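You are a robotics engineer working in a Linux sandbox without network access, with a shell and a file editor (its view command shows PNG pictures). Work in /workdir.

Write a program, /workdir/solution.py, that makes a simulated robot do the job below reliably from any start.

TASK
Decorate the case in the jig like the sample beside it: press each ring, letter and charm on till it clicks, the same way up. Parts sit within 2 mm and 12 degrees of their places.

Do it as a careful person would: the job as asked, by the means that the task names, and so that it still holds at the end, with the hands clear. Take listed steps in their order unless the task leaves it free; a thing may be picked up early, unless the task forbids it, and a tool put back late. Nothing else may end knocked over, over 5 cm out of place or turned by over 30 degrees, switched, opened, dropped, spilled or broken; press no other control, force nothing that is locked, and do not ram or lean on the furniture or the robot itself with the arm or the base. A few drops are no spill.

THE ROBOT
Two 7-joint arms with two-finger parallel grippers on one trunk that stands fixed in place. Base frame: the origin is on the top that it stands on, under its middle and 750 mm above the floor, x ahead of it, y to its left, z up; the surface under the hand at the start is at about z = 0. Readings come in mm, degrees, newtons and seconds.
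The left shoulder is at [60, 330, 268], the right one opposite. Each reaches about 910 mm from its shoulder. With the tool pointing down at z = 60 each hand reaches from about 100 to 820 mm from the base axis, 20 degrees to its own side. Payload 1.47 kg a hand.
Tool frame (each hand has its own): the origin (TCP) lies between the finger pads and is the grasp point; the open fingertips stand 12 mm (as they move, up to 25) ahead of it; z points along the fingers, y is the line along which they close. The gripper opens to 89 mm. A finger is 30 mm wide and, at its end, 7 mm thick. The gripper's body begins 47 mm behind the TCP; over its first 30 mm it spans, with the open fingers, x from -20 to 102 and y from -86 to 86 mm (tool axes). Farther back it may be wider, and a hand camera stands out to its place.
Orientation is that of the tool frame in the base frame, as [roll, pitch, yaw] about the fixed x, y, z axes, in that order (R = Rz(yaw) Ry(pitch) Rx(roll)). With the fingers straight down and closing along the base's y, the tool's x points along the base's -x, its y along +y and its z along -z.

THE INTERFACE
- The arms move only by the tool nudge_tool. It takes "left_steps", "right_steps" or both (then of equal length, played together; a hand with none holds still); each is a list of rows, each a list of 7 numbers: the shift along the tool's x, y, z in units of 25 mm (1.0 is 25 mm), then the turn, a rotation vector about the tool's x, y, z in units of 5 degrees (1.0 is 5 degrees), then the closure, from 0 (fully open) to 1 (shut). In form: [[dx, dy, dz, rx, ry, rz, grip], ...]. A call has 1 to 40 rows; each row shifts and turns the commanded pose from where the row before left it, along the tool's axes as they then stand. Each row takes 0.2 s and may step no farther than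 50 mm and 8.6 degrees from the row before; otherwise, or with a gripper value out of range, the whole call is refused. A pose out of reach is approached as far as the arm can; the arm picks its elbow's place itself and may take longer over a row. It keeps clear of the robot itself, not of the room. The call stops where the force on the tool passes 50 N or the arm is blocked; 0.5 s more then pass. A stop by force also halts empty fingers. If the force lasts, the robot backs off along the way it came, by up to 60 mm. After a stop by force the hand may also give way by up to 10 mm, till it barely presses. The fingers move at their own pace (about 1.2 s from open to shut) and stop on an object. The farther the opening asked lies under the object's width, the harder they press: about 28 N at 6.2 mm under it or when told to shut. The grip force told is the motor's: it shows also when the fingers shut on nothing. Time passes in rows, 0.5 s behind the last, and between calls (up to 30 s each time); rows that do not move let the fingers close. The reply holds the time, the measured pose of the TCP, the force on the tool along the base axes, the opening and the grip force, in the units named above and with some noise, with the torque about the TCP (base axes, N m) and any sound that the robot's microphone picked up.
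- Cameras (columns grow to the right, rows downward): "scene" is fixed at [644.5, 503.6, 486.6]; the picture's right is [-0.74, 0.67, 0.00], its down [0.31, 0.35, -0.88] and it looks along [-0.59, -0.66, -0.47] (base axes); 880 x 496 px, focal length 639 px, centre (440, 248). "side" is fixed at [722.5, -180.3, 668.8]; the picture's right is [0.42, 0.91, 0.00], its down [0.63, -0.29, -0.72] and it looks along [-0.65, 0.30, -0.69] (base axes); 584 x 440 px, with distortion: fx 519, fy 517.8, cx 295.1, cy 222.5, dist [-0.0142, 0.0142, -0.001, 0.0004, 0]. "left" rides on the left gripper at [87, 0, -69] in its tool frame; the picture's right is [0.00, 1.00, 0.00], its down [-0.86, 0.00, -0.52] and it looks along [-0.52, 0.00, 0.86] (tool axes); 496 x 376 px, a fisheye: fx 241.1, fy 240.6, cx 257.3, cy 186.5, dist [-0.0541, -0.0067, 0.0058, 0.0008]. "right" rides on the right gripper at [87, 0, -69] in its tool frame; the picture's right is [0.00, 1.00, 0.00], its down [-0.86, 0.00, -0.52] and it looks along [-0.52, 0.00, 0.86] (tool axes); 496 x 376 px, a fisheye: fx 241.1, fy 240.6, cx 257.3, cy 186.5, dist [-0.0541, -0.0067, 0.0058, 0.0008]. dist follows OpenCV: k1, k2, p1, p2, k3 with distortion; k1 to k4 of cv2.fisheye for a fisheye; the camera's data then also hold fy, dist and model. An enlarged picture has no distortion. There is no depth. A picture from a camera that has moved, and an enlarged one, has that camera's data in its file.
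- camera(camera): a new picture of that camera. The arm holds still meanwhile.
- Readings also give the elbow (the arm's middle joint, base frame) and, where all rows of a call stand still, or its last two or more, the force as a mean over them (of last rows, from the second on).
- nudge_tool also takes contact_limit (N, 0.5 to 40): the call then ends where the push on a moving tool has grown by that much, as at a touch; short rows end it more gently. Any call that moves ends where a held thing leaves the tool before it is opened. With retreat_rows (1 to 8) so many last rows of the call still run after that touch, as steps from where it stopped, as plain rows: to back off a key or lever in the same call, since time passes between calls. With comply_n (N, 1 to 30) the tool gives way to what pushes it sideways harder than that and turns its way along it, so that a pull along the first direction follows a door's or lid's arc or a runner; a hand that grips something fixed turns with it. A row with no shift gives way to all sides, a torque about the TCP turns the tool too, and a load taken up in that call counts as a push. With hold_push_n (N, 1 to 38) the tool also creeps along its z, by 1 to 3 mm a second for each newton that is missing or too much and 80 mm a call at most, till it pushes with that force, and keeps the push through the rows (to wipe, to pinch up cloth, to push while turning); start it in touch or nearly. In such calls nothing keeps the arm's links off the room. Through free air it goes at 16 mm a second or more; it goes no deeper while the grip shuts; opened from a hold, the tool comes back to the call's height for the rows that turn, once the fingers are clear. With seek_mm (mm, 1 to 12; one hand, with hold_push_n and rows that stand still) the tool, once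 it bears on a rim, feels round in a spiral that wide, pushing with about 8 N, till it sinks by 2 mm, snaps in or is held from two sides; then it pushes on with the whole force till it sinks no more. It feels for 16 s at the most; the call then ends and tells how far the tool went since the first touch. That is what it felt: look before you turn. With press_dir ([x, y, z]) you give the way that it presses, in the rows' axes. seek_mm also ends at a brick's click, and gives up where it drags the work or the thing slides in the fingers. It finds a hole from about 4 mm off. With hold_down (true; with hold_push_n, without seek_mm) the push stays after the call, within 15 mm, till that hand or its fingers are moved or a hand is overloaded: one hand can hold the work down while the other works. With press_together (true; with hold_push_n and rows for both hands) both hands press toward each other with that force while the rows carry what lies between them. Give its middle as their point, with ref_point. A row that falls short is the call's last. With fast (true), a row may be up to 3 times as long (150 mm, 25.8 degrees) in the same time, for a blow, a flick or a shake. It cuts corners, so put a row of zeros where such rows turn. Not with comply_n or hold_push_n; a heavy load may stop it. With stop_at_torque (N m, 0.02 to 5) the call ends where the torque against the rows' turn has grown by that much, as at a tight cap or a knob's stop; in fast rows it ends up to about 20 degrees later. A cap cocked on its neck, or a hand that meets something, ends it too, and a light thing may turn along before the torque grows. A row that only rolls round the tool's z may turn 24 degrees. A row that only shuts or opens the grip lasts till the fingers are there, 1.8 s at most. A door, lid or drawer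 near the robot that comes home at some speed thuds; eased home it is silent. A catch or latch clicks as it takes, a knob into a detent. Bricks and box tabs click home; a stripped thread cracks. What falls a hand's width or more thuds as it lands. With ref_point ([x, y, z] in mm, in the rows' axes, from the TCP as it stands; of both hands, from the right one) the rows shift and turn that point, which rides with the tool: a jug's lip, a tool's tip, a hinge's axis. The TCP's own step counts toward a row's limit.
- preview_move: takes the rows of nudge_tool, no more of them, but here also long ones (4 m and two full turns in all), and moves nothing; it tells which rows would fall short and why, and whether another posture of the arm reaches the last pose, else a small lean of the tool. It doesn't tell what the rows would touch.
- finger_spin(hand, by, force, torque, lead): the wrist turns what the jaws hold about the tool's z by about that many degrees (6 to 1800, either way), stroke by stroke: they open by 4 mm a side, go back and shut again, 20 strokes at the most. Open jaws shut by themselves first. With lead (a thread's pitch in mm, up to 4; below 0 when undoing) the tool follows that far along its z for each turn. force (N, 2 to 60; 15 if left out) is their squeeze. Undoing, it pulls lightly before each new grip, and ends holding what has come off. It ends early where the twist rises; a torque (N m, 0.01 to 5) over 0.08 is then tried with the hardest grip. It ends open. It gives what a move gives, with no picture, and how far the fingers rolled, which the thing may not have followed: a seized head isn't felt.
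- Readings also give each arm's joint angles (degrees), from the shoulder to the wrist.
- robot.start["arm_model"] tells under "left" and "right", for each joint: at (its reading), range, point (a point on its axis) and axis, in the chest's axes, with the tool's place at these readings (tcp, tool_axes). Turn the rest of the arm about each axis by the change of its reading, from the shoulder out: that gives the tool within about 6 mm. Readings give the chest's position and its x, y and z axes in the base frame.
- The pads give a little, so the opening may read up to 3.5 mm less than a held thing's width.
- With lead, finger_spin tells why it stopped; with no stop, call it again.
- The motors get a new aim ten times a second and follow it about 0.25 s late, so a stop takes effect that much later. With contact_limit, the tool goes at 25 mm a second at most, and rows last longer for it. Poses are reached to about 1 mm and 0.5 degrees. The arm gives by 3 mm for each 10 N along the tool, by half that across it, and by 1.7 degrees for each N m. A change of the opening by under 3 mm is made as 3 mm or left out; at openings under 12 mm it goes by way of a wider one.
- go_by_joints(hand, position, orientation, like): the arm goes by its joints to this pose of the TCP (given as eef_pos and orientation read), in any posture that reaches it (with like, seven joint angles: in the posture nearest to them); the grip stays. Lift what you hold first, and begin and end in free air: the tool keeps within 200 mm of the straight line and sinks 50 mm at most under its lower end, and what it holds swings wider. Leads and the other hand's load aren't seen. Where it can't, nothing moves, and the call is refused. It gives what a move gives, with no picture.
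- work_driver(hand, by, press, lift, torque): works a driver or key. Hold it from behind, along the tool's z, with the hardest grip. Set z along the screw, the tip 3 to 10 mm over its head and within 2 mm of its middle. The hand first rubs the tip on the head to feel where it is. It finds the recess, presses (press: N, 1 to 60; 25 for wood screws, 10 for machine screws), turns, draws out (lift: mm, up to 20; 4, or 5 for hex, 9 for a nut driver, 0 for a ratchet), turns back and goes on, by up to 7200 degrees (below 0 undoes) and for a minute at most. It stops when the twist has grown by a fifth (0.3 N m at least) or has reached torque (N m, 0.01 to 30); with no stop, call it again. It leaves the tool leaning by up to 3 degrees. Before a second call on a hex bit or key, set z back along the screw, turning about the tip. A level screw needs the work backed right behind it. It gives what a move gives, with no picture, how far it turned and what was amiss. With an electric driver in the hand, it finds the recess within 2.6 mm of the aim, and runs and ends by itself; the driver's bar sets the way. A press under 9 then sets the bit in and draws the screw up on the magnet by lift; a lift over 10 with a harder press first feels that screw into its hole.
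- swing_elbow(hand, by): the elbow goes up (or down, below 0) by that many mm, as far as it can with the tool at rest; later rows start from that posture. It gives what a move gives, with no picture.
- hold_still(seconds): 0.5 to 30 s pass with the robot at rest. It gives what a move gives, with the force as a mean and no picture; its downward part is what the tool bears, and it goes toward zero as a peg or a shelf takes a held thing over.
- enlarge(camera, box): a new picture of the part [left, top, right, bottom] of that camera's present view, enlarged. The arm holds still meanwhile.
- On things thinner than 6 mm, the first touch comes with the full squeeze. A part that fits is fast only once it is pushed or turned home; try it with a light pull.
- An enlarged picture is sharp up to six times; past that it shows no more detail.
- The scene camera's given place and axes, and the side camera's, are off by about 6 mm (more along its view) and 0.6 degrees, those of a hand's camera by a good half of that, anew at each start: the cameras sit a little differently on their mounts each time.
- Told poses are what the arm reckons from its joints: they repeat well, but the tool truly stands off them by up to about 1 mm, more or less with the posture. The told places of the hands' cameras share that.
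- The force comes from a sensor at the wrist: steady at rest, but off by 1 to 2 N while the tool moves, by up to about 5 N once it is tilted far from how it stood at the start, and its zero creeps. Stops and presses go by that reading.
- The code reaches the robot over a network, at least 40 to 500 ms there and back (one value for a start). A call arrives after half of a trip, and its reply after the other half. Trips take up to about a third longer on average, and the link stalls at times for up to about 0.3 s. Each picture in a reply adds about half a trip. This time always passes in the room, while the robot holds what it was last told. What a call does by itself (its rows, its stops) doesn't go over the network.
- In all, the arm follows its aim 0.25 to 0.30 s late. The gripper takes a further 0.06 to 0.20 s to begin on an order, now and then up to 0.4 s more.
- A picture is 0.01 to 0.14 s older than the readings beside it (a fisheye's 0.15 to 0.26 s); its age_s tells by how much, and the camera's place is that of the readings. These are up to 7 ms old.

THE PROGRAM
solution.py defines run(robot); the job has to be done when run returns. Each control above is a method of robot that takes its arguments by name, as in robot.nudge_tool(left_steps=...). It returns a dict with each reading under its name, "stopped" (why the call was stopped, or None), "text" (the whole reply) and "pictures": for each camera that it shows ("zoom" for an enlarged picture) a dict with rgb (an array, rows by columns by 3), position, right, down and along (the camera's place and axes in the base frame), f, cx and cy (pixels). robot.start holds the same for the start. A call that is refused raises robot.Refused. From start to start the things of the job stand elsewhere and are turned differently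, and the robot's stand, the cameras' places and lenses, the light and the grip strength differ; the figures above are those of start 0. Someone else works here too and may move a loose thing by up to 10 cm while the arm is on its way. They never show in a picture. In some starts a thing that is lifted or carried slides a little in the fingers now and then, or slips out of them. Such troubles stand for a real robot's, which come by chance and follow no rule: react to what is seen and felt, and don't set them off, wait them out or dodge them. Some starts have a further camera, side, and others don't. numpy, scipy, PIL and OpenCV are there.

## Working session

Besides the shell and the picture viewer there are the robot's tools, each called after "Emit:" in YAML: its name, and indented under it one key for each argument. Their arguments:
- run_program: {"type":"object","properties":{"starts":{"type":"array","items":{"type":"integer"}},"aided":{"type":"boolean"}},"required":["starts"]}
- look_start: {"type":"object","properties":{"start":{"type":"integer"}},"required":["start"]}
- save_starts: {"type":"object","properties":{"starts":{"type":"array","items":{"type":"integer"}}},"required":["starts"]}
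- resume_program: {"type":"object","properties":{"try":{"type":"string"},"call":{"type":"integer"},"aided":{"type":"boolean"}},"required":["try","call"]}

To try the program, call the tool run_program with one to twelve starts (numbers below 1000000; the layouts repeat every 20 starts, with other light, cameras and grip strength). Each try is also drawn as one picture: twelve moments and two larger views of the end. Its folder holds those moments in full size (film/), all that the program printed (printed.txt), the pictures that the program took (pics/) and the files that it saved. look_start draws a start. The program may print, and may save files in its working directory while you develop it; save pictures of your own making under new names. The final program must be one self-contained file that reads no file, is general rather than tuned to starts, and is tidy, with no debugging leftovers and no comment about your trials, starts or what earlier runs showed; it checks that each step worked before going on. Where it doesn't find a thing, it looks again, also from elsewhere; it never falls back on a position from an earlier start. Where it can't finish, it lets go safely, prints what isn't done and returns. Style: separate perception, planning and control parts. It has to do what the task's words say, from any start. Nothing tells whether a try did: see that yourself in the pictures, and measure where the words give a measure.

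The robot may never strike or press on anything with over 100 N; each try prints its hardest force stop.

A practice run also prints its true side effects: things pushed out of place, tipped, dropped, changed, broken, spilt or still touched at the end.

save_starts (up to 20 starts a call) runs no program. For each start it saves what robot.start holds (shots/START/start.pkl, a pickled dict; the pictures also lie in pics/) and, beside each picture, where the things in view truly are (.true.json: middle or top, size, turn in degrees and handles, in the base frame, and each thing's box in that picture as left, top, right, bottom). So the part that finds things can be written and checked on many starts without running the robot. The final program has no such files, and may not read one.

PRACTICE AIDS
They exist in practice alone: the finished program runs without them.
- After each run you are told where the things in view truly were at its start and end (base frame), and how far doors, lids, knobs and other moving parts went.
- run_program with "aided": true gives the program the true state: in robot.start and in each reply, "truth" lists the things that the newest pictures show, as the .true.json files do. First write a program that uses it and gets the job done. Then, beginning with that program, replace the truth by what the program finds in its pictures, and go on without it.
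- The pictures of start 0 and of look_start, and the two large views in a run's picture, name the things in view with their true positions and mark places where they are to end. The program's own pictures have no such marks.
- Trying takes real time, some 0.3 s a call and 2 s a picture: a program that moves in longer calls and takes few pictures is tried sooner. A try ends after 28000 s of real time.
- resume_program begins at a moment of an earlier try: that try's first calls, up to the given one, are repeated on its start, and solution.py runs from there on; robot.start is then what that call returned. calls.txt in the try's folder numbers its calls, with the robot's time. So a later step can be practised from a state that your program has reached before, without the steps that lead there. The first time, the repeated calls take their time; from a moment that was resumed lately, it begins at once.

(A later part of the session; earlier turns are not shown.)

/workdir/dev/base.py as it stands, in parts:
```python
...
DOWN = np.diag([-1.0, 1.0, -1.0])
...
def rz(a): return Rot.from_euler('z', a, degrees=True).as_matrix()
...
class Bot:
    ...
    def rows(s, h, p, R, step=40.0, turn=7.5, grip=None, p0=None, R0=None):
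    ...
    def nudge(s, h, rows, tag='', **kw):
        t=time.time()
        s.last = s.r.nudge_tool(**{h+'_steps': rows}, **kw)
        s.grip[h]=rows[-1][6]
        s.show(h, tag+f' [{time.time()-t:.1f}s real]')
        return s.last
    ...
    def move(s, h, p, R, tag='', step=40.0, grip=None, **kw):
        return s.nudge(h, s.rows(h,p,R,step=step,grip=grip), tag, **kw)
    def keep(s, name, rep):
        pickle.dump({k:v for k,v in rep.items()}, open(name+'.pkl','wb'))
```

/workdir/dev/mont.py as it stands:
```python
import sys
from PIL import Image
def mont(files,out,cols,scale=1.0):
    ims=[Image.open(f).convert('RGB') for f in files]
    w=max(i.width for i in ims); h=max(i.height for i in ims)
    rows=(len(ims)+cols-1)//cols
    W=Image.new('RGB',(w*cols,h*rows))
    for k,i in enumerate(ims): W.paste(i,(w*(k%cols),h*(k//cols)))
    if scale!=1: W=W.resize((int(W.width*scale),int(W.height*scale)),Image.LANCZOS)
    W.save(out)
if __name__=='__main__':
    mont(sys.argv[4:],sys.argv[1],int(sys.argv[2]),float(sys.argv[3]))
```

View /workdir/pics/m1.png

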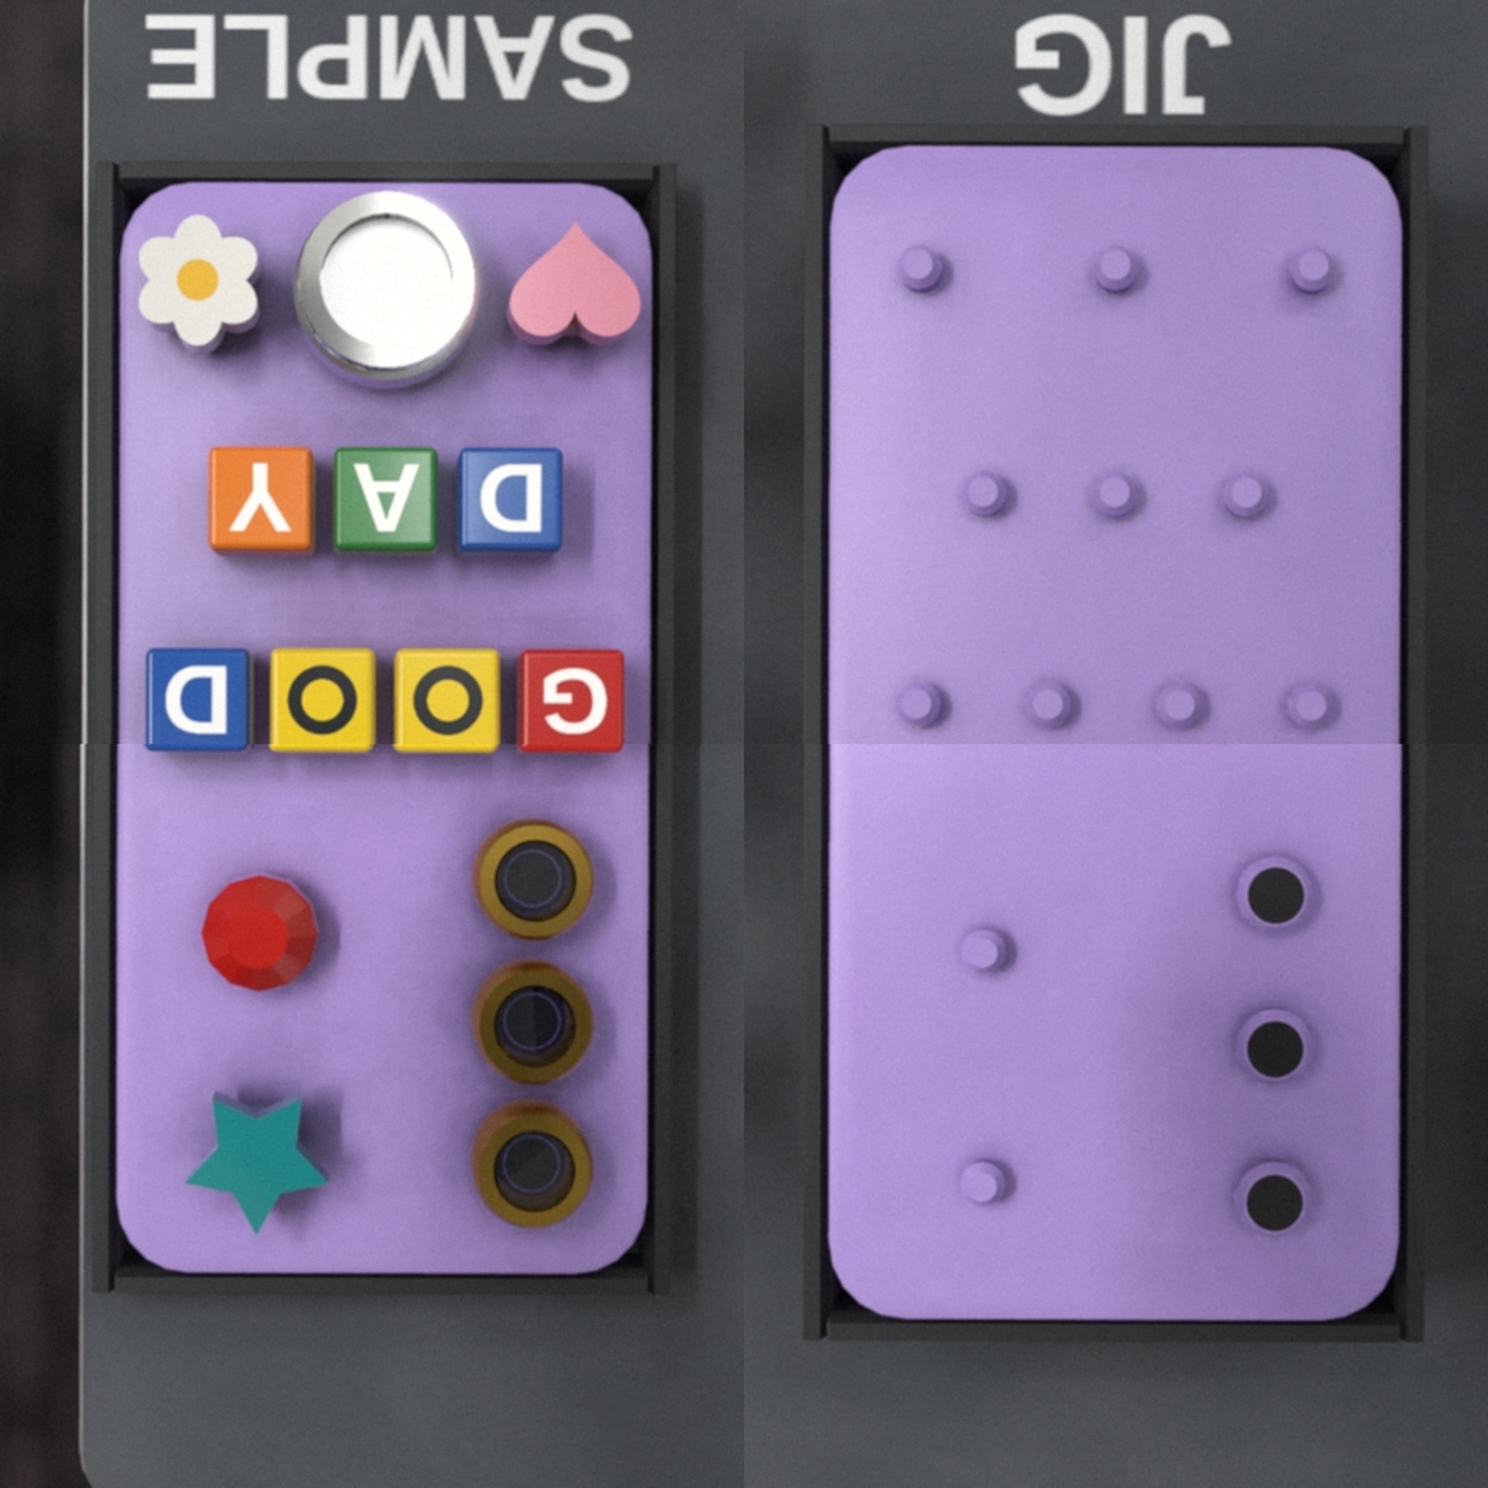

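View /workdir/pics/m2.png

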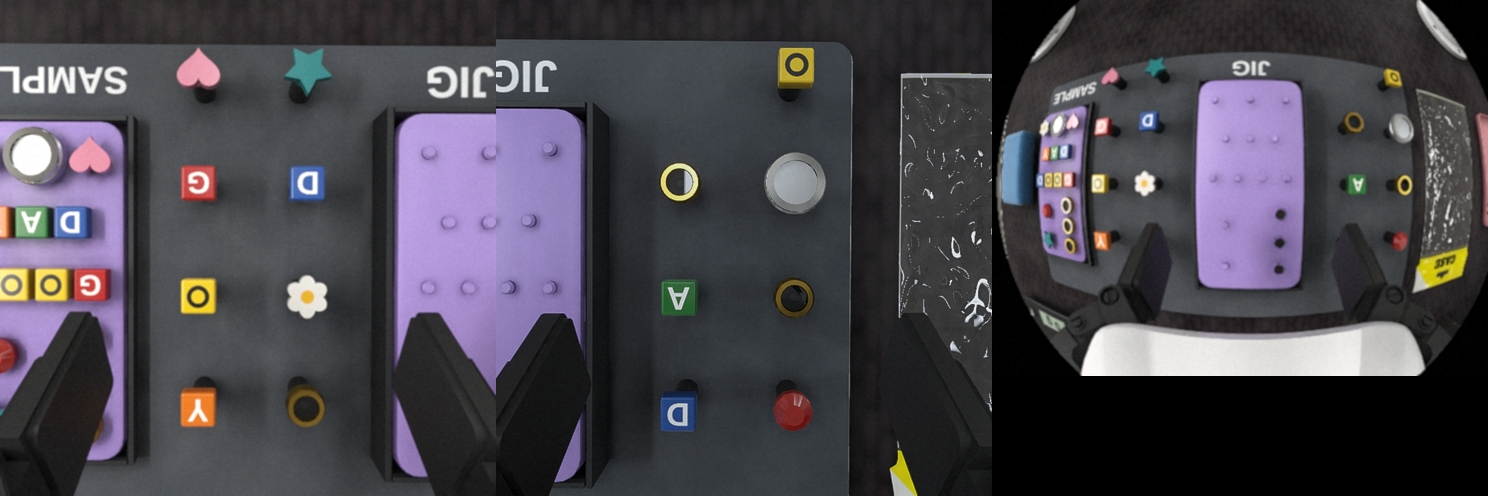

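View /workdir/pics/m3.png

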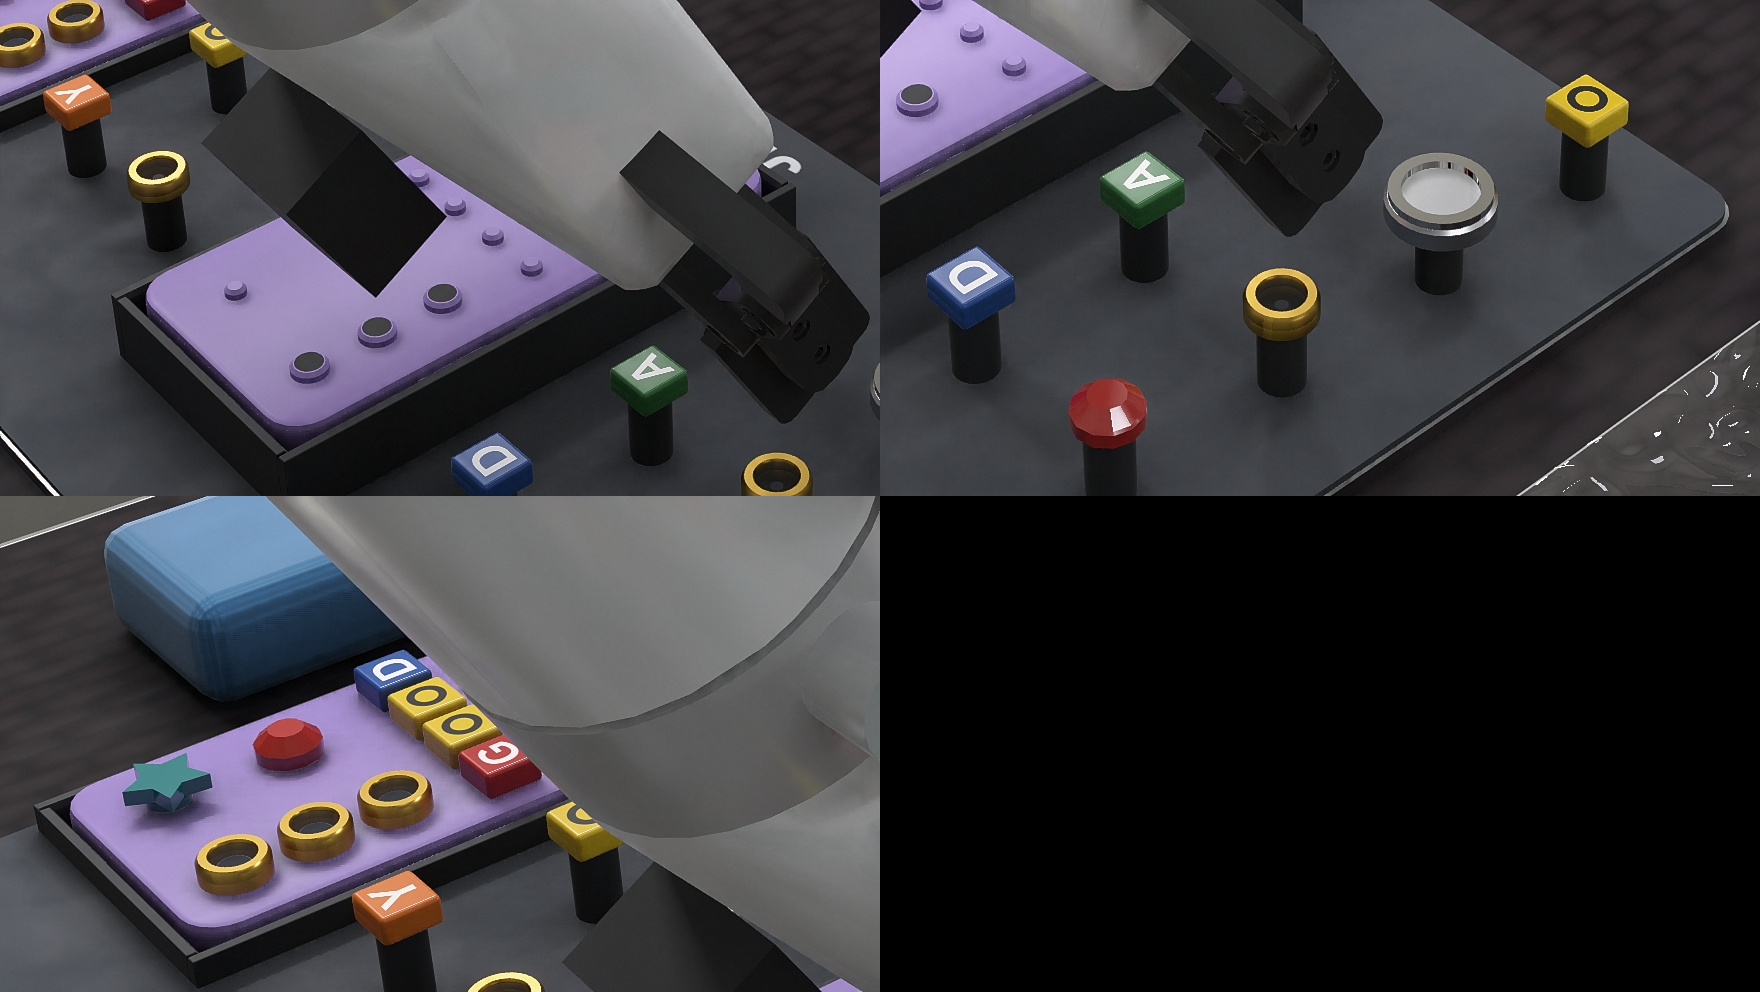

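```bash
cd /workdir; cat > dev/geo.py <<'EOF'
import pickle, numpy as np
def back(p,u,v,z):
    d=p['along']+p['right']*(u-p['cx'])/p['f']+p['down']*(v-p['cy'])/p['f']
    return p['position']+d*(z-p['position'][2])/d[2]
a=pickle.load(open('runs/003_start0/jig_z1.pkl','rb'))['pictures']['zoom']
b=pickle.load(open('runs/003_start0/jig_z2.pkl','rb'))['pictures']['zoom']
for u,v in [(920,268),(1115,269),(1312,269),(984,494),(1114,494),(1245,495),(920,704),(1049,704),(1179,705),(1308,705),(830,400),(1402,400),(1115,146)]:
    print(back(a,(u-744)/1.5,v/1.5,33 if 850<u<1350 and v>200 else 30).round(1))
for u,v in [(984,951),(984,1183),(1276,895),(1275,1049),(1275,1202),(1115,1319)]:
    print(back(b,(u-744)/1.5,(v-744)/1.5,33 if v<1300 else 30).round(1))
EOF
python3 dev/geo.py
cat > dev/e2.py <<'EOF'

def run(robot):
    b = Bot(robot)
    b.move('left', [300, 330, 300], DOWN, 'park')
    h='right'
    R = rz(-90) @ DOWN
    b.move(h, [300,-100,200], DOWN, 'pre')
    print(b.last['text'])
    print(robot.preview_move(right_steps=b.rows(h,[300,-100,200],R))['text'])
    print(robot.preview_move(right_steps=b.rows(h,[300,-100,200],rz(90) @ DOWN))['text'])
    b.move(h, [300,-100,200], R, 'turn')
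    for k in range(3):
        b.move(h, [300,-100,200], R, 'fix')
    for k in range(2):
        b.nudge(h, [[0,0,0,0,0,0,0]]*3, 'still')
    # touch the bare case top at several openings
    b.move(h, [272,12,90], R, 'over', grip=1.0)
    b.nudge(h, [[0,0,0,0,0,0,1.0]], 'shut')
    b.move(h, [272,12,62], R, 'over')
    b.move(h, [272,12,62], R, 'over')
    b.nudge(h, [[0,0,0.04,0,0,0,1.0]]*15, 'touch', contact_limit=3)
    print(b.last['text'])
    b.nudge(h, [[0,0,0,0,0,0,1.0]]*3, 'still')
    b.nudge(h, [[0,0,-0.4,0,0,0,1.0]], 'up')
    for w in (15,18,27,40):
        g=1-w/89
        b.nudge(h, [[0,0,0,0,0,0,g]], 'open')
        b.move(h, [301,12,62], R, 'over') if w in(18,) else b.move(h, [363 if w<16 else 315.5,-5 if w<16 else 12,62], R, 'over')
        b.nudge(h, [[0,0,0.04,0,0,0,g]]*15, f'touch {w}', contact_limit=3)
        b.nudge(h, [[0,0,0,0,0,0,g]]*3, 'still')
        b.keep(f'touch{w}', robot.enlarge(camera=h, box=[177,170,337,330]))
        b.nudge(h, [[0,0,-0.5,0,0,0,g]], 'up')
    robot.camera(camera='scene')
EOF
cat dev/base.py dev/e2.py > solution.py
```

```text
[256.  -12.5  33. ]
[256.1  13.5  33. ]
[256.1  39.7  33. ]
[286.2  -3.9  33. ]
[286.1  13.4  33. ]
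[286.2  30.8  33. ]
[314.2 -12.4  33. ]
[314.1   4.8  33. ]
[314.2  22.1  33. ]
[314.2  39.3  33. ]
[272.8 -25.2  30. ]
[272.7  52.4  30. ]
[238.3  13.4  30. ]
[347.1  -3.8  33. ]
[377.9  -3.7  33. ]
[339.6  34.9  33. ]
[360.   34.8  33. ]
[380.3  34.9  33. ]
[397.2  13.7  30. ]
```

Emit:
run_program:
  starts: [0]
  aided: true

```text
start 0: the program ran to its end; ended at 47 s after 42 calls; force stops 0; side effects: none; picture: runs/004_start0/film.png
truly, at the start (base frame, mm): lens ring middle [321.0, 145.0, 29.0], turned -90.0 degrees; lens ring middle [271.0, 95.0, 29.0], turned -90.0 degrees; lens ring middle [371.0, -69.0, 29.0], turned -90.0 degrees; star charm middle [222.0, -69.0, 30.0], turned -90.0 degrees; gem charm middle [371.0, 145.0, 30.0], turned -90.0 degrees; red letter tile middle [271.0, -117.0, 30.0], turned -90.0 degrees; yellow letter tile middle [221.0, 145.0, 30.0], turned -90.0 degrees; yellow letter tile middle [321.0, -117.0, 30.0], turned -90.0 degrees; blue letter tile middle [371.0, 95.0, 30.0], turned -90.0 degrees; blue letter tile middle [271.0, -69.0, 30.0], turned -90.0 degrees; green letter tile middle [321.0, 95.0, 30.0], turned -90.0 degrees; orange letter tile middle [371.0, -117.0, 30.0], turned -90.0 degrees; heart charm middle [220.0, -117.0, 30.0], turned -90.0 degrees; finger ring holder middle [271.0, 145.0, 30.0], turned -90.0 degrees; flower charm middle [321.0, -69.0, 30.0], turned -90.0 degrees; sample case middle [321.0, -195.0, 15.0], turned -90.0 degrees
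truly, at the end (base frame, mm): lens ring middle [321.0, 145.0, 29.0], turned -90.0 degrees; lens ring middle [271.0, 95.0, 29.0], turned -90.0 degrees; lens ring middle [371.0, -69.0, 29.0], turned -90.0 degrees; star charm middle [222.0, -69.0, 30.0], turned -90.0 degrees; gem charm middle [371.0, 145.0, 30.0], turned -90.0 degrees; red letter tile middle [271.0, -117.0, 30.0], turned -90.0 degrees; yellow letter tile middle [221.0, 145.0, 30.0], turned -90.0 degrees; yellow letter tile middle [321.0, -117.0, 30.0], turned -90.0 degrees; blue letter tile middle [371.0, 95.0, 30.0], turned -90.0 degrees; blue letter tile middle [271.0, -69.0, 30.0], turned -90.0 degrees; green letter tile middle [321.0, 95.0, 30.0], turned -90.0 degrees; orange letter tile middle [371.0, -117.0, 30.0], turned -90.0 degrees; heart charm middle [220.0, -117.0, 30.0], turned -90.0 degrees; finger ring holder middle [271.0, 145.0, 30.0], turned -90.0 degrees; flower charm middle [321.0, -69.0, 30.0], turned -90.0 degrees; studded case middle [321.0, 12.0, 27.0], turned -90.0 degrees
79.9, 0.0, 90.1] F [-0.1, 0.2, 0.2] M [-0.03, -0.02, -0.01] w 17.9 0.0 stop None {} []
over [0.9s real] right t 29.3 [300.3, 12.1, 61.4] [179.6, 0.0, 89.9] F [-0.1, 0.3, -0.2] M [-0.03, -0.01, 0.0] w 17.9 0.0 stop None {} []
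touch 18 [3.6s real] right t 31.2 [301.1, 12.4, 58.2] [179.8, 0.0, 89.9] F [-0.3, 0.4, 0.3] M [-0.05, -0.03, 0.01] w 17.9 0.1 stop stopped in row 7 (right hand): the force on the tool changed by as much as was asked; the commanded pose now lies on the row's line, as far along as the tool got {} []
still [3.5s real] right t 32.5 [301.1, 12.4, 58.2] [179.7, 0.0, 89.9] F [-0.2, 0.3, 0.4] M [-0.02, -0.02, 0.0] w 17.9 0.1 stop None {} []
up [1.7s real] right t 33.4 [300.6, 11.7, 70.3] [179.7, 0.0, 89.9] F [-0.3, 0.3, 0.1] M [-0.05, -0.04, -0.01] w 17.9 0.0 stop None {} []
open [0.8s real] right t 34.5 [300.6, 11.8, 70.2] [179.7, 0.0, 89.9] F [-0.3, 0.4, -0.1] M [-0.06, -0.03, 0.01] w 26.9 0.0 stop None {} []
over [0.7s real] right t 35.3 [315.6, 12.3, 62.6] [179.8, 0.0, 89.9] F [-0.2, 0.7, -0.4] M [-0.1, -0.03, 0.0] w 26.9 0.1 stop None {} []
touch 27 [3.8s real] right t 37.9 [316.3, 12.7, 55.3] [179.8, 0.0, 89.9] F [-0.3, 0.2, 0.7] M [-0.03, -0.02, -0.01] w 26.9 0.8 stop stopped in row 10 (right hand): the force on the tool changed by as much as was asked; the commanded pose now lies on the row's line, as far along as the tool got {} []
still [3.7s real] right t 39.1 [316.2, 12.7, 55.3] [179.7, 0.0, 89.9] F [-0.4, 0.3, 0.6] M [-0.03, -0.04, 0.0] w 26.9 0.0 stop None {} []
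up [1.7s real] right t 40.1 [315.9, 12.3, 67.8] [179.7, -0.1, 89.9] F [0.2, 0.2, 0.2] M [-0.01, 0.02, -0.02] w 26.9 0.0 stop None {} []
open [1.1s real] right t 41.3 [316.1, 12.7, 67.6] [180.0, 0.3, 89.9] F [-0.2, 0.4, 0.3] M [-0.06, -0.02, -0.01] w 40.0 0.2 stop None {} []
over [0.8s real] right t 42.1 [315.2, 11.4, 62.0] [-179.9, -0.4, 89.9] F [-0.1, 0.5, 0.2] M [-0.08, -0.01, 0.0] w 40.0 0.0 stop None {} []
touch 40 [3.1s real] right t 44.2 [315.8, 11.8, 56.7] [-179.9, -0.4, 89.9] F [0.2, 0.0, 0.3] M [0.0, 0.05, 0.0] w 40.0 0.0 stop stopped in row 7 (right hand): the force on the tool changed by as much as was asked; the commanded pose now lies on the row's line, as far along as the tool got {} []
still [3.5s real] right t 45.4 [315.8, 11.8, 56.8] [-179.9, -0.4, 89.9] F [0.1, 0.1, 0.3] M [-0.01, 0.04, 0.01] w 40.0 0.0 stop None {} []
up [1.7s real] right t 46.4 [314.9, 10.9, 69.2] [-179.9, -0.4, 89.9] F [-0.2, 0.4, 0.0] M [-0.06, -0.03, 0.0] w 40.0 0.1 stop None {} []
```

```bash
cd /workdir; grep -v -E '^(left_|chest)' runs/004_start0/printed.txt | cut -c1-230 | head -62; P=runs/004_start0/pics; python3 dev/mont.py pics/m1.png 3 1 $P/*zoom.png $P/04*scene.png
```

```text
park [1.6s real] left t 1.8 [299.9, 330.5, 299.2] [-179.9, 0.0, -180.0] F [0.0, 0.1, -0.1] M [-0.01, 0.01, 0.0] w 89.0 0.1 stop None {} []
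pre [1.4s real] right t 3.4 [299.6, -100.3, 200.0] [-179.8, -0.1, -180.0] F [0.0, 0.3, 0.0] M [-0.04, 0.01, 0.0] w 89.0 0.0 stop None {} []
time: 3.4
right_eef_pos: [299.6, -100.3, 200.0]
right_orientation: [-179.8, -0.1, -180.0]
right_contact_force: [0.0, 0.3, 0.0]
right_moment: [-0.04, 0.01, 0.0]
right_grip_width: 89.0
right_grip_force: 0.0
right_joint angles: [61.6, -26.3, -16.5, 145.8, -8.4, 60.1, -129.0]
right_elbow: [33.1, -412.0, 553.1]
right joints allow a turn about the tool's z of: [360.0, -90.0]
every row is in reach
every row is in reach
turn [2.8s real] right t 6.8 [300.3, -99.6, 199.9] [180.0, 0.0, 90.0] F [-0.3, -0.1, 0.0] M [0.02, -0.04, 0.0] w 89.0 0.0 stop None {} []
fix [0.9s real] right t 7.6 [299.3, -100.4, 199.7] [180.0, -0.1, 90.1] F [-0.2, 0.1, 0.1] M [-0.01, -0.03, 0.0] w 89.0 0.1 stop None {} []
fix [0.7s real] right t 8.5 [300.2, -99.6, 200.6] [180.0, -0.1, 90.1] F [-0.1, 0.4, -0.2] M [-0.05, -0.01, 0.0] w 89.0 0.1 stop None {} []
fix [0.8s real] right t 9.3 [300.0, -99.7, 199.5] [180.0, 0.0, 90.1] F [-0.2, 0.1, -0.2] M [-0.02, -0.03, 0.0] w 89.0 0.1 stop None {} []
still [1.0s real] right t 10.5 [300.0, -99.7, 199.6] [180.0, -0.1, 90.1] F [-0.2, 0.1, -0.2] M [-0.02, -0.03, 0.0] w 89.0 0.0 stop None {} []
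still [1.1s real] right t 11.7 [300.0, -99.7, 199.6] [180.0, -0.1, 90.1] F [-0.3, 0.1, -0.1] M [-0.03, -0.04, 0.0] w 89.0 0.1 stop None {} []
over [1.3s real] right t 13.2 [271.7, 11.0, 89.7] [179.9, 0.3, 89.8] F [-0.2, 0.3, 0.1] M [-0.05, -0.02, 0.0] w 9.6 1.3 stop None {} []
shut [1.1s real] right t 14.0 [272.4, 11.5, 89.6] [179.8, 0.1, 89.8] F [0.0, 0.4, 0.1] M [-0.05, 0.0, -0.01] w 0.0 18.0 stop None {} []
over [1.3s real] right t 15.1 [271.4, 11.9, 62.7] [-179.8, 0.0, 90.1] F [-0.2, 0.4, 0.3] M [-0.05, -0.03, 0.0] w 0.0 18.0 stop None {} []
over [0.8s real] right t 15.9 [272.9, 11.7, 61.4] [-179.9, 0.0, 90.1] F [-0.5, -0.4, 0.0] M [0.06, -0.08, -0.01] w 0.0 18.1 stop None {} []
touch [3.4s real] right t 18.3 [272.7, 12.0, 54.4] [-179.9, 0.0, 90.1] F [0.0, 0.5, 0.0] M [-0.06, -0.02, 0.0] w 0.0 22.4 stop stopped in row 9 (right hand): the force on the tool changed by as much as was asked; the commanded pos
time: 18.3
right_eef_pos: [272.7, 12.0, 54.4]
right_orientation: [-179.9, 0.0, 90.1]
right_contact_force: [0.0, 0.5, 0.0]
right_moment: [-0.06, -0.02, 0.0]
right_grip_width: 0.0
right_grip_force: 22.4
right_joint angles: [49.0, 6.1, 8.9, 142.7, -1.6, 31.4, -30.8]
right_elbow: [108.1, -261.9, 554.0]
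right joints allow a turn about the tool's z of: [210.0, -150.0]
stopped in row 9 (right hand): the force on the tool changed by as much as was asked; the commanded pose now lies on the row's line, as far along as the tool got
still [3.7s real] right t 19.6 [272.7, 12.0, 54.4] [-179.9, 0.0, 90.1] F [-0.1, 0.2, -0.1] M [-0.03, -0.02, 0.0] w 0.0 17.7 stop None {} []
up [1.5s real] right t 20.4 [272.5, 11.3, 64.4] [-179.9, 0.0, 90.1] F [-0.4, 0.4, -0.2] M [-0.05, -0.06, -0.01] w 0.0 18.4 stop None {} []
open [1.1s real] right t 21.6 [272.5, 11.3, 64.3] [-179.9, 0.0, 90.1] F [-0.3, 0.4, -0.2] M [-0.05, -0.05, -0.01] w 14.7 0.0 stop None {} []
over [1.1s real] right t 22.8 [363.0, -4.8, 62.0] [-179.7, 0.0, 90.1] F [-0.3, 0.4, 0.0] M [-0.06, -0.05, -0.01] w 14.7 0.0 stop None {} []
touch 15 [3.0s real] right t 24.7 [363.9, -4.6, 57.7] [-179.8, 0.0, 90.1] F [-0.4, 0.4, 0.8] M [-0.06, -0.04, 0.0] w 14.7 0.0 stop stopped in row 6 (right hand): the force on the tool changed by as much as was asked; the commanded
still [3.5s real] right t 25.9 [363.9, -4.6, 57.7] [-179.9, 0.0, 90.1] F [-0.4, 0.2, 0.8] M [-0.05, -0.04, 0.0] w 14.7 0.0 stop None {} []
up [1.6s real] right t 26.9 [363.5, -4.9, 70.1] [-179.9, 0.0, 90.1] F [-0.4, 0.3, -0.2] M [-0.05, -0.05, 0.0] w 14.7 0.0 stop None {} []
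open [1.2s real] right t 28.2 [363.5, -4.8, 70.6] [-179.9, 0.0, 90.1] F [-0.1, 0.2, 0.2] M [-0.03, -0.02, -0.01] w 17.9 0.0 stop None {} []
over [0.9s real] right t 29.3 [300.3, 12.1, 61.4] [179.6, 0.0, 89.9] F [-0.1, 0.3, -0.2] M [-0.03, -0.01, 0.0] w 17.9 0.0 stop None {} []
touch 18 [3.6s real] right t 31.2 [301.1, 12.4, 58.2] [179.8, 0.0, 89.9] F [-0.3, 0.4, 0.3] M [-0.05, -0.03, 0.01] w 17.9 0.1 stop stopped in row 7 (right hand): the force on the tool changed by as much as was asked; the commanded
still [3.5s real] right t 32.5 [301.1, 12.4, 58.2] [179.7, 0.0, 89.9] F [-0.2, 0.3, 0.4] M [-0.02, -0.02, 0.0] w 17.9 0.1 stop None {} []
up [1.7s real] right t 33.4 [300.6, 11.7, 70.3] [179.7, 0.0, 89.9] F [-0.3, 0.3, 0.1] M [-0.05, -0.04, -0.01] w 17.9 0.0 stop None {} []
open [0.8s real] right t 34.5 [300.6, 11.8, 70.2] [179.7, 0.0, 89.9] F [-0.3, 0.4, -0.1] M [-0.06, -0.03, 0.01] w 26.9 0.0 stop None {} []
over [0.7s real] right t 35.3 [315.6, 12.3, 62.6] [179.8, 0.0, 89.9] F [-0.2, 0.7, -0.4] M [-0.1, -0.03, 0.0] w 26.9 0.1 stop None {} []
touch 27 [3.8s real] right t 37.9 [316.3, 12.7, 55.3] [179.8, 0.0, 89.9] F [-0.3, 0.2, 0.7] M [-0.03, -0.02, -0.01] w 26.9 0.8 stop stopped in row 10 (right hand): the force on the tool changed by as much as was asked; the command
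still [3.7s real] right t 39.1 [316.2, 12.7, 55.3] [179.7, 0.0, 89.9] F [-0.4, 0.3, 0.6] M [-0.03, -0.04, 0.0] w 26.9 0.0 stop None {} []
up [1.7s real] right t 40.1 [315.9, 12.3, 67.8] [179.7, -0.1, 89.9] F [0.2, 0.2, 0.2] M [-0.01, 0.02, -0.02] w 26.9 0.0 stop None {} []
open [1.1s real] right t 41.3 [316.1, 12.7, 67.6] [180.0, 0.3, 89.9] F [-0.2, 0.4, 0.3] M [-0.06, -0.02, -0.01] w 40.0 0.2 stop None {} []
over [0.8s real] right t 42.1 [315.2, 11.4, 62.0] [-179.9, -0.4, 89.9] F [-0.1, 0.5, 0.2] M [-0.08, -0.01, 0.0] w 40.0 0.0 stop None {} []
touch 40 [3.1s real] right t 44.2 [315.8, 11.8, 56.7] [-179.9, -0.4, 89.9] F [0.2, 0.0, 0.3] M [0.0, 0.05, 0.0] w 40.0 0.0 stop stopped in row 7 (right hand): the force on the tool changed by as much as was asked; the commanded po
still [3.5s real] right t 45.4 [315.8, 11.8, 56.8] [-179.9, -0.4, 89.9] F [0.1, 0.1, 0.3] M [-0.01, 0.04, 0.01] w 40.0 0.0 stop None {} []
up [1.7s real] right t 46.4 [314.9, 10.9, 69.2] [-179.9, -0.4, 89.9] F [-0.2, 0.4, 0.0] M [-0.06, -0.03, 0.0] w 40.0 0.1 stop None {} []
```

View /workdir/pics/m1.png

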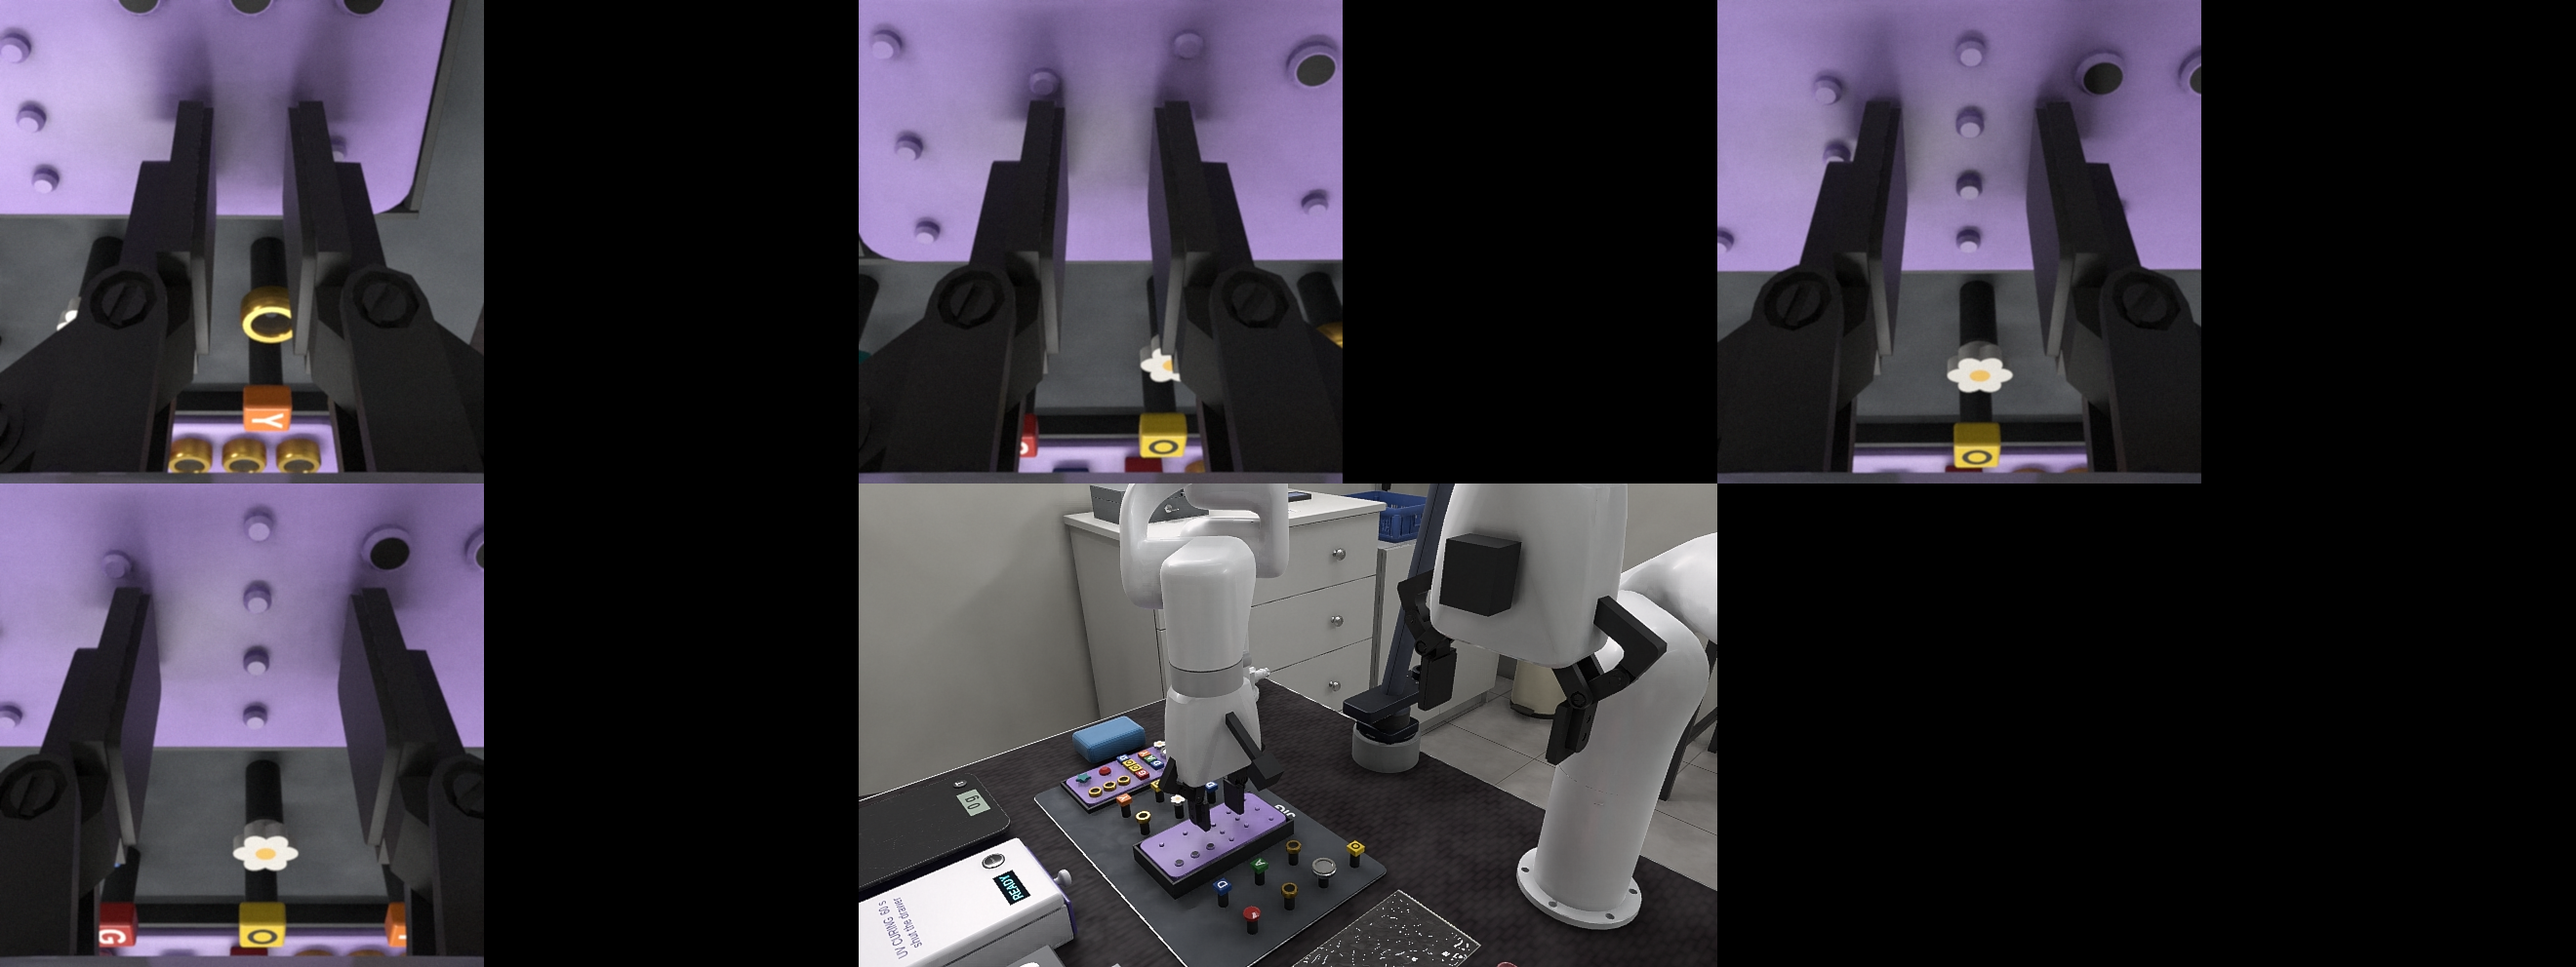

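```bash
cd /workdir; cat > dev/base.py <<'EOF'
import time, pickle
import numpy as np
import cv2
from scipy.spatial.transform import Rotation as Rot

DOWN = np.diag([-1.0, 1.0, -1.0])

def rpy(o): return Rot.from_euler('xyz', o, degrees=True).as_matrix()
def rz(a): return Rot.from_euler('z', a, degrees=True).as_matrix()
def ry(a): return Rot.from_euler('y', a, degrees=True).as_matrix()
def rx(a): return Rot.from_euler('x', a, degrees=True).as_matrix()

class Bot:
    def __init__(s, robot):
        s.r = robot; s.last = robot.start; s.grip = {'left':0.0,'right':0.0}; s.n=0
        s.cmd = {h: s.pose(h) for h in ('left','right')}
    def pose(s, h):
        return np.array(s.last[h+'_eef_pos'], float), rpy(s.last[h+'_orientation'])
    def rows(s, h, p, R, step=40.0, turn=7.5, grip=None):
        p0, R0 = s.cmd[h]
        p = np.array(p, float)
        rv = Rot.from_matrix(R0.T @ R).as_rotvec()
        n = max(1, int(np.ceil(np.linalg.norm(p-p0)/step)), int(np.ceil(np.degrees(np.linalg.norm(rv))/turn)))
        g = s.grip[h] if grip is None else grip
        out = []
        for i in range(n):
            Ri = R0 @ Rot.from_rotvec(rv*i/n).as_matrix()
            out.append([*(Ri.T @ (p-p0)/n/25), *(np.degrees(rv)/n/5), g])
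        return [[float(v) for v in r] for r in out]
    def nudge(s, h, rows, tag='', **kw):
        s.last = s.r.nudge_tool(**{h+'_steps': rows}, **kw)
        s.grip[h]=rows[-1][6]
        p,R=s.cmd[h]
        for r in rows:
            p=p+R@np.array(r[:3])*25; R=R@Rot.from_rotvec(np.radians(np.array(r[3:6])*5)).as_matrix()
        s.cmd[h]=(p,R)
        if s.last['stopped'] or 'hold_push_n' in kw:
            p=p.copy(); p[2]=s.pose(h)[0][2]; s.cmd[h]=(p,R)
        s.show(h, tag)
        return s.last
    def show(s,h,tag):
        L=s.last
        extra=[l for l in L['text'].split('\n') if not l.startswith(('left','right','chest','time'))]
        print(f"{tag:8s}",'t',L['time'],L[h+'_eef_pos'],'err',(s.pose(h)[0]-s.cmd[h][0]).round(1),L[h+'_orientation'],'F',L[h+'_contact_force'],'M',L[h+'_moment'],'w',L[h+'_grip_width'],L[h+'_grip_force'],[e[:260] for e in extra] or '')
    def move(s, h, p, R, tag='', step=40.0, grip=None, **kw):
        return s.nudge(h, s.rows(h,p,R,step=step,grip=grip), tag, **kw)
    def still(s,h,n=2,grip=None,tag='still',**kw):
        return s.nudge(h, [[0,0,0,0,0,0,s.grip[h] if grip is None else grip]]*n, tag, **kw)
    def keep(s, name, rep):
        pickle.dump({k:v for k,v in rep.items()}, open(name+'.pkl','wb'))
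EOF
cat > dev/e3.py <<'EOF'

def run(robot):
    b = Bot(robot)
    b.move('left', [300, 330, 300], DOWN, 'park')
    h='right'
    R = rz(-90) @ DOWN
    def zoom(name):
        rep=robot.enlarge(camera=h, box=[207,170,307,270]); b.keep(name,rep)
        print('   truth',[(t['name'][:6],t['centre'],t['yaw'],t['tilt']) for t in rep.get('truth',[]) if abs(t['centre'][0]-b.pose(h)[0][0])<12 and abs(t['centre'][1]-b.pose(h)[0][1])<12])
    def pick(src,w,R,name):
        b.move(h, [*src,100], R, 'over', grip=1-(w+12)/89)
        b.move(h, [*src,66], R, 'down')
        zoom(name+'_a')
        b.move(h, [*src,53], R, 'down', step=5)
        b.still(h,1,grip=1.0,tag='shut')
        b.still(h)
        zoom(name+'_b')
        for k in range(3): b.nudge(h,[[0,0,-0.06,0,0,0,1.0]]+[[0,0,0,0,0,0,1.0]]*2,'lift')
        b.move(h, [*src,80], R, 'lift', step=10)
        zoom(name+'_c')
    def release(dst,w,R,name):
        zoom(name+'_e')
        b.still(h,1,grip=1-(w+3)/89,tag='open')
        b.move(h, [*dst,80], R, 'up', step=10)
        zoom(name+'_f')
    src=(271,-69); dst=(317,-15)
    pick(src,15,R,'D')
    b.move(h, [*dst,80], R, 'carry')
    b.move(h, [*dst,63], R, 'down', step=10)
    zoom('D_d')
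    for k in range(16):
        r=b.nudge(h,[[0,0,0.04,0,0,0,1.0]]+[[0,0,0,0,0,0,1.0]]*2,'press')
        if r[h+'_contact_force'][2]>36: break
    b.nudge(h,[[0,0,-0.3,0,0,0,1.0]]+[[0,0,0,0,0,0,1.0]]*2,'relax')
    release(dst,15,R,'D')
    src=(271,-117); dst=(317,39)
    pick(src,15,R,'G')
    b.move(h, [*dst,80], R, 'carry')
    b.move(h, [dst[0]+1.5,dst[1]-1.5,63], R, 'down', step=10)
    zoom('G_d')
    b.still(h,5,tag='seek',hold_push_n=35,seek_mm=4)
    b.still(h)
    release(dst,15,R,'G')
    robot.enlarge(camera='scene', box=[280,300,440,420])
EOF
cat dev/base.py dev/e3.py > solution.py
```

```text
(no output)
```

Emit:
run_program:
  starts: [0]
  aided: true

```text
start 0: the program ran to its end; ended at 78 s after 59 calls; force stops 0; side effects: dress g6 is still touched; picture: runs/005_start0/film.png
truly, at the start (base frame, mm): lens ring middle [321.0, 145.0, 29.0], turned -90.0 degrees; lens ring middle [271.0, 95.0, 29.0], turned -90.0 degrees; lens ring middle [371.0, -69.0, 29.0], turned -90.0 degrees; star charm middle [222.0, -69.0, 30.0], turned -90.0 degrees; gem charm middle [371.0, 145.0, 30.0], turned -90.0 degrees; red letter tile middle [271.0, -117.0, 30.0], turned -90.0 degrees; yellow letter tile middle [221.0, 145.0, 30.0], turned -90.0 degrees; yellow letter tile middle [321.0, -117.0, 30.0], turned -90.0 degrees; blue letter tile middle [371.0, 95.0, 30.0], turned -90.0 degrees; blue letter tile middle [271.0, -69.0, 30.0], turned -90.0 degrees; green letter tile middle [321.0, 95.0, 30.0], turned -90.0 degrees; orange letter tile middle [371.0, -117.0, 30.0], turned -90.0 degrees; heart charm middle [220.0, -117.0, 30.0], turned -90.0 degrees; finger ring holder middle [271.0, 145.0, 30.0], turned -90.0 degrees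; flower charm middle [321.0, -69.0, 30.0], turned -90.0 degrees; sample case middle [321.0, -195.0, 15.0], turned -90.0 degrees
truly, at the end (base frame, mm): lens ring middle [321.0, 144.0, 29.0], turned -90.0 degrees; lens ring middle [271.0, 94.0, 29.0], turned -90.0 degrees; lens ring middle [371.0, -70.0, 29.0], turned -90.0 degrees; star charm middle [222.0, -70.0, 30.0], turned -90.0 degrees; gem charm middle [371.0, 144.0, 30.0], turned -90.0 degrees; red letter tile middle [314.0, 38.0, 47.0], turned -90.0 degrees; yellow letter tile middle [221.0, 144.0, 30.0], turned -90.0 degrees; yellow letter tile middle [321.0, -118.0, 30.0], turned -90.0 degrees; blue letter tile middle [371.0, 94.0, 30.0], turned -90.0 degrees; blue letter tile middle [315.0, -16.0, 44.0], turned -90.0 degrees; green letter tile middle [321.0, 94.0, 30.0], turned -90.0 degrees; orange letter tile middle [371.0, -118.0, 30.0], turned -90.0 degrees; heart charm middle [220.0, -118.0, 30.0], turned -90.0 degrees; finger ring holder middle [271.0, 144.0, 30.0], turned -90.0 degrees; flower charm middle [321.0, -70.0, 30.0], turned -90.0 degrees; studded case middle [320.0, 11.0, 37.0], turned -90.0 degrees
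.9, -14.4, 80.8] err [-0.1  0.6  0.8] [179.8, 0.2, 90.2] F [-0.2, 0.3, -0.5] M [-0.04, -0.03, -0.01] w 17.9 0.0 
   truth [('blue l', [317.0, -15.0, 34.0], -90.0, 0)]
over     t 42.8 [270.5, -117.4, 99.3] err [-0.5 -0.4 -0.7] [179.8, 0.1, 90.2] F [-0.4, 0.2, -0.4] M [-0.04, -0.04, 0.0] w 26.9 0.1 
down     t 43.6 [271.1, -116.9, 66.6] err [0.1 0.1 0.6] [179.9, 0.3, 90.2] F [0.4, 0.1, 0.1] M [0.0, 0.06, 0.0] w 26.9 0.0 
   truth [('red le', [271.0, -117.0, 30.0], -90.0, 0)]
down     t 45.0 [271.0, -116.9, 53.9] err [0.  0.1 0.9] [179.9, 0.2, 90.2] F [-0.2, 0.2, -0.3] M [-0.03, -0.03, 0.0] w 26.9 0.0 
shut     t 46.4 [271.0, -116.9, 53.7] err [0.  0.1 0.7] [179.8, 0.2, 90.2] F [-0.2, 0.2, -0.1] M [-0.02, -0.03, 0.01] w 14.7 27.9 
still    t 47.4 [271.0, -116.9, 53.7] err [0.  0.1 0.7] [179.8, 0.2, 90.2] F [-0.2, 0.3, -0.2] M [-0.04, -0.02, 0.0] w 14.7 27.8 
   truth [('red le', [271.0, -117.0, 30.0], -90.0, 0)]
lift     t 48.8 [270.9, -116.8, 54.5] err [-0.1  0.2 -0. ] [179.8, 0.2, 90.2] F [0.1, 0.3, 0.1] M [-0.05, 0.02, 0.0] w 14.7 27.6 
lift     t 50.0 [271.1, -116.9, 56.7] err [0.1 0.1 0.7] [179.8, 0.2, 90.2] F [0.2, 0.1, -0.1] M [-0.01, 0.04, 0.0] w 14.7 27.9 
lift     t 51.2 [270.9, -116.9, 57.4] err [-0.1  0.1 -0.1] [179.8, 0.2, 90.2] F [-0.4, 0.3, -0.1] M [-0.04, -0.05, 0.0] w 14.7 28.3 
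lift     t 52.5 [270.9, -116.9, 80.4] err [-0.1  0.1  0.4] [179.8, 0.2, 90.2] F [-0.2, 0.3, -0.4] M [-0.04, -0.01, 0.0] w 14.7 26.8 
   truth [('red le', [271.0, -117.0, 57.0], -90.0, 0)]
carry    t 54.4 [316.6, 39.3, 79.9] err [-0.4  0.3 -0.1] [179.8, 0.2, 90.3] F [0.0, 0.3, -0.5] M [-0.04, 0.0, 0.0] w 14.7 27.7 
down     t 55.4 [318.4, 37.6, 63.3] err [-0.1  0.1  0.3] [179.8, 0.3, 90.2] F [0.1, 0.1, 0.0] M [-0.02, 0.02, 0.0] w 14.7 28.2 
   truth [('red le', [319.0, 38.0, 40.0], -90.0, 0)]
seek     t 73.0 [316.4, 36.1, 59.3] err [-2.1 -1.4  0. ] [179.3, -1.4, 90.2] F [2.1, 9.3, 8.2] M [0.23, -0.06, 0.0] w 14.7 27.2 ['the right tool went since the first touch: [-1.4, -2.4, 0.1]']
still    t 74.0 [316.3, 36.1, 59.3] err [-2.2 -1.4  0. ] [179.4, -1.4, 90.2] F [1.9, 9.5, 8.2] M [0.2, -0.06, 0.0] w 14.7 28.0 
   truth [('red le', [317.0, 37.0, 36.0], -90.0, 2)]
open     t 75.9 [316.2, 35.9, 59.3] err [-2.3 -1.6  0. ] [179.4, -1.4, 90.2] F [0.2, 0.4, -0.1] M [-0.06, 0.02, 0.0] w 17.9 0.0 
up       t 77.2 [311.8, 29.9, 72.2] err [-5.2 -9.1 -7.8] [-180.0, 0.1, 90.2] F [1.2, -0.1, -0.4] M [-0.03, -0.05, -0.02] w 18.2 0.8 
   truth [('red le', [314.0, 38.0, 47.0], -90.0, 8)]
```

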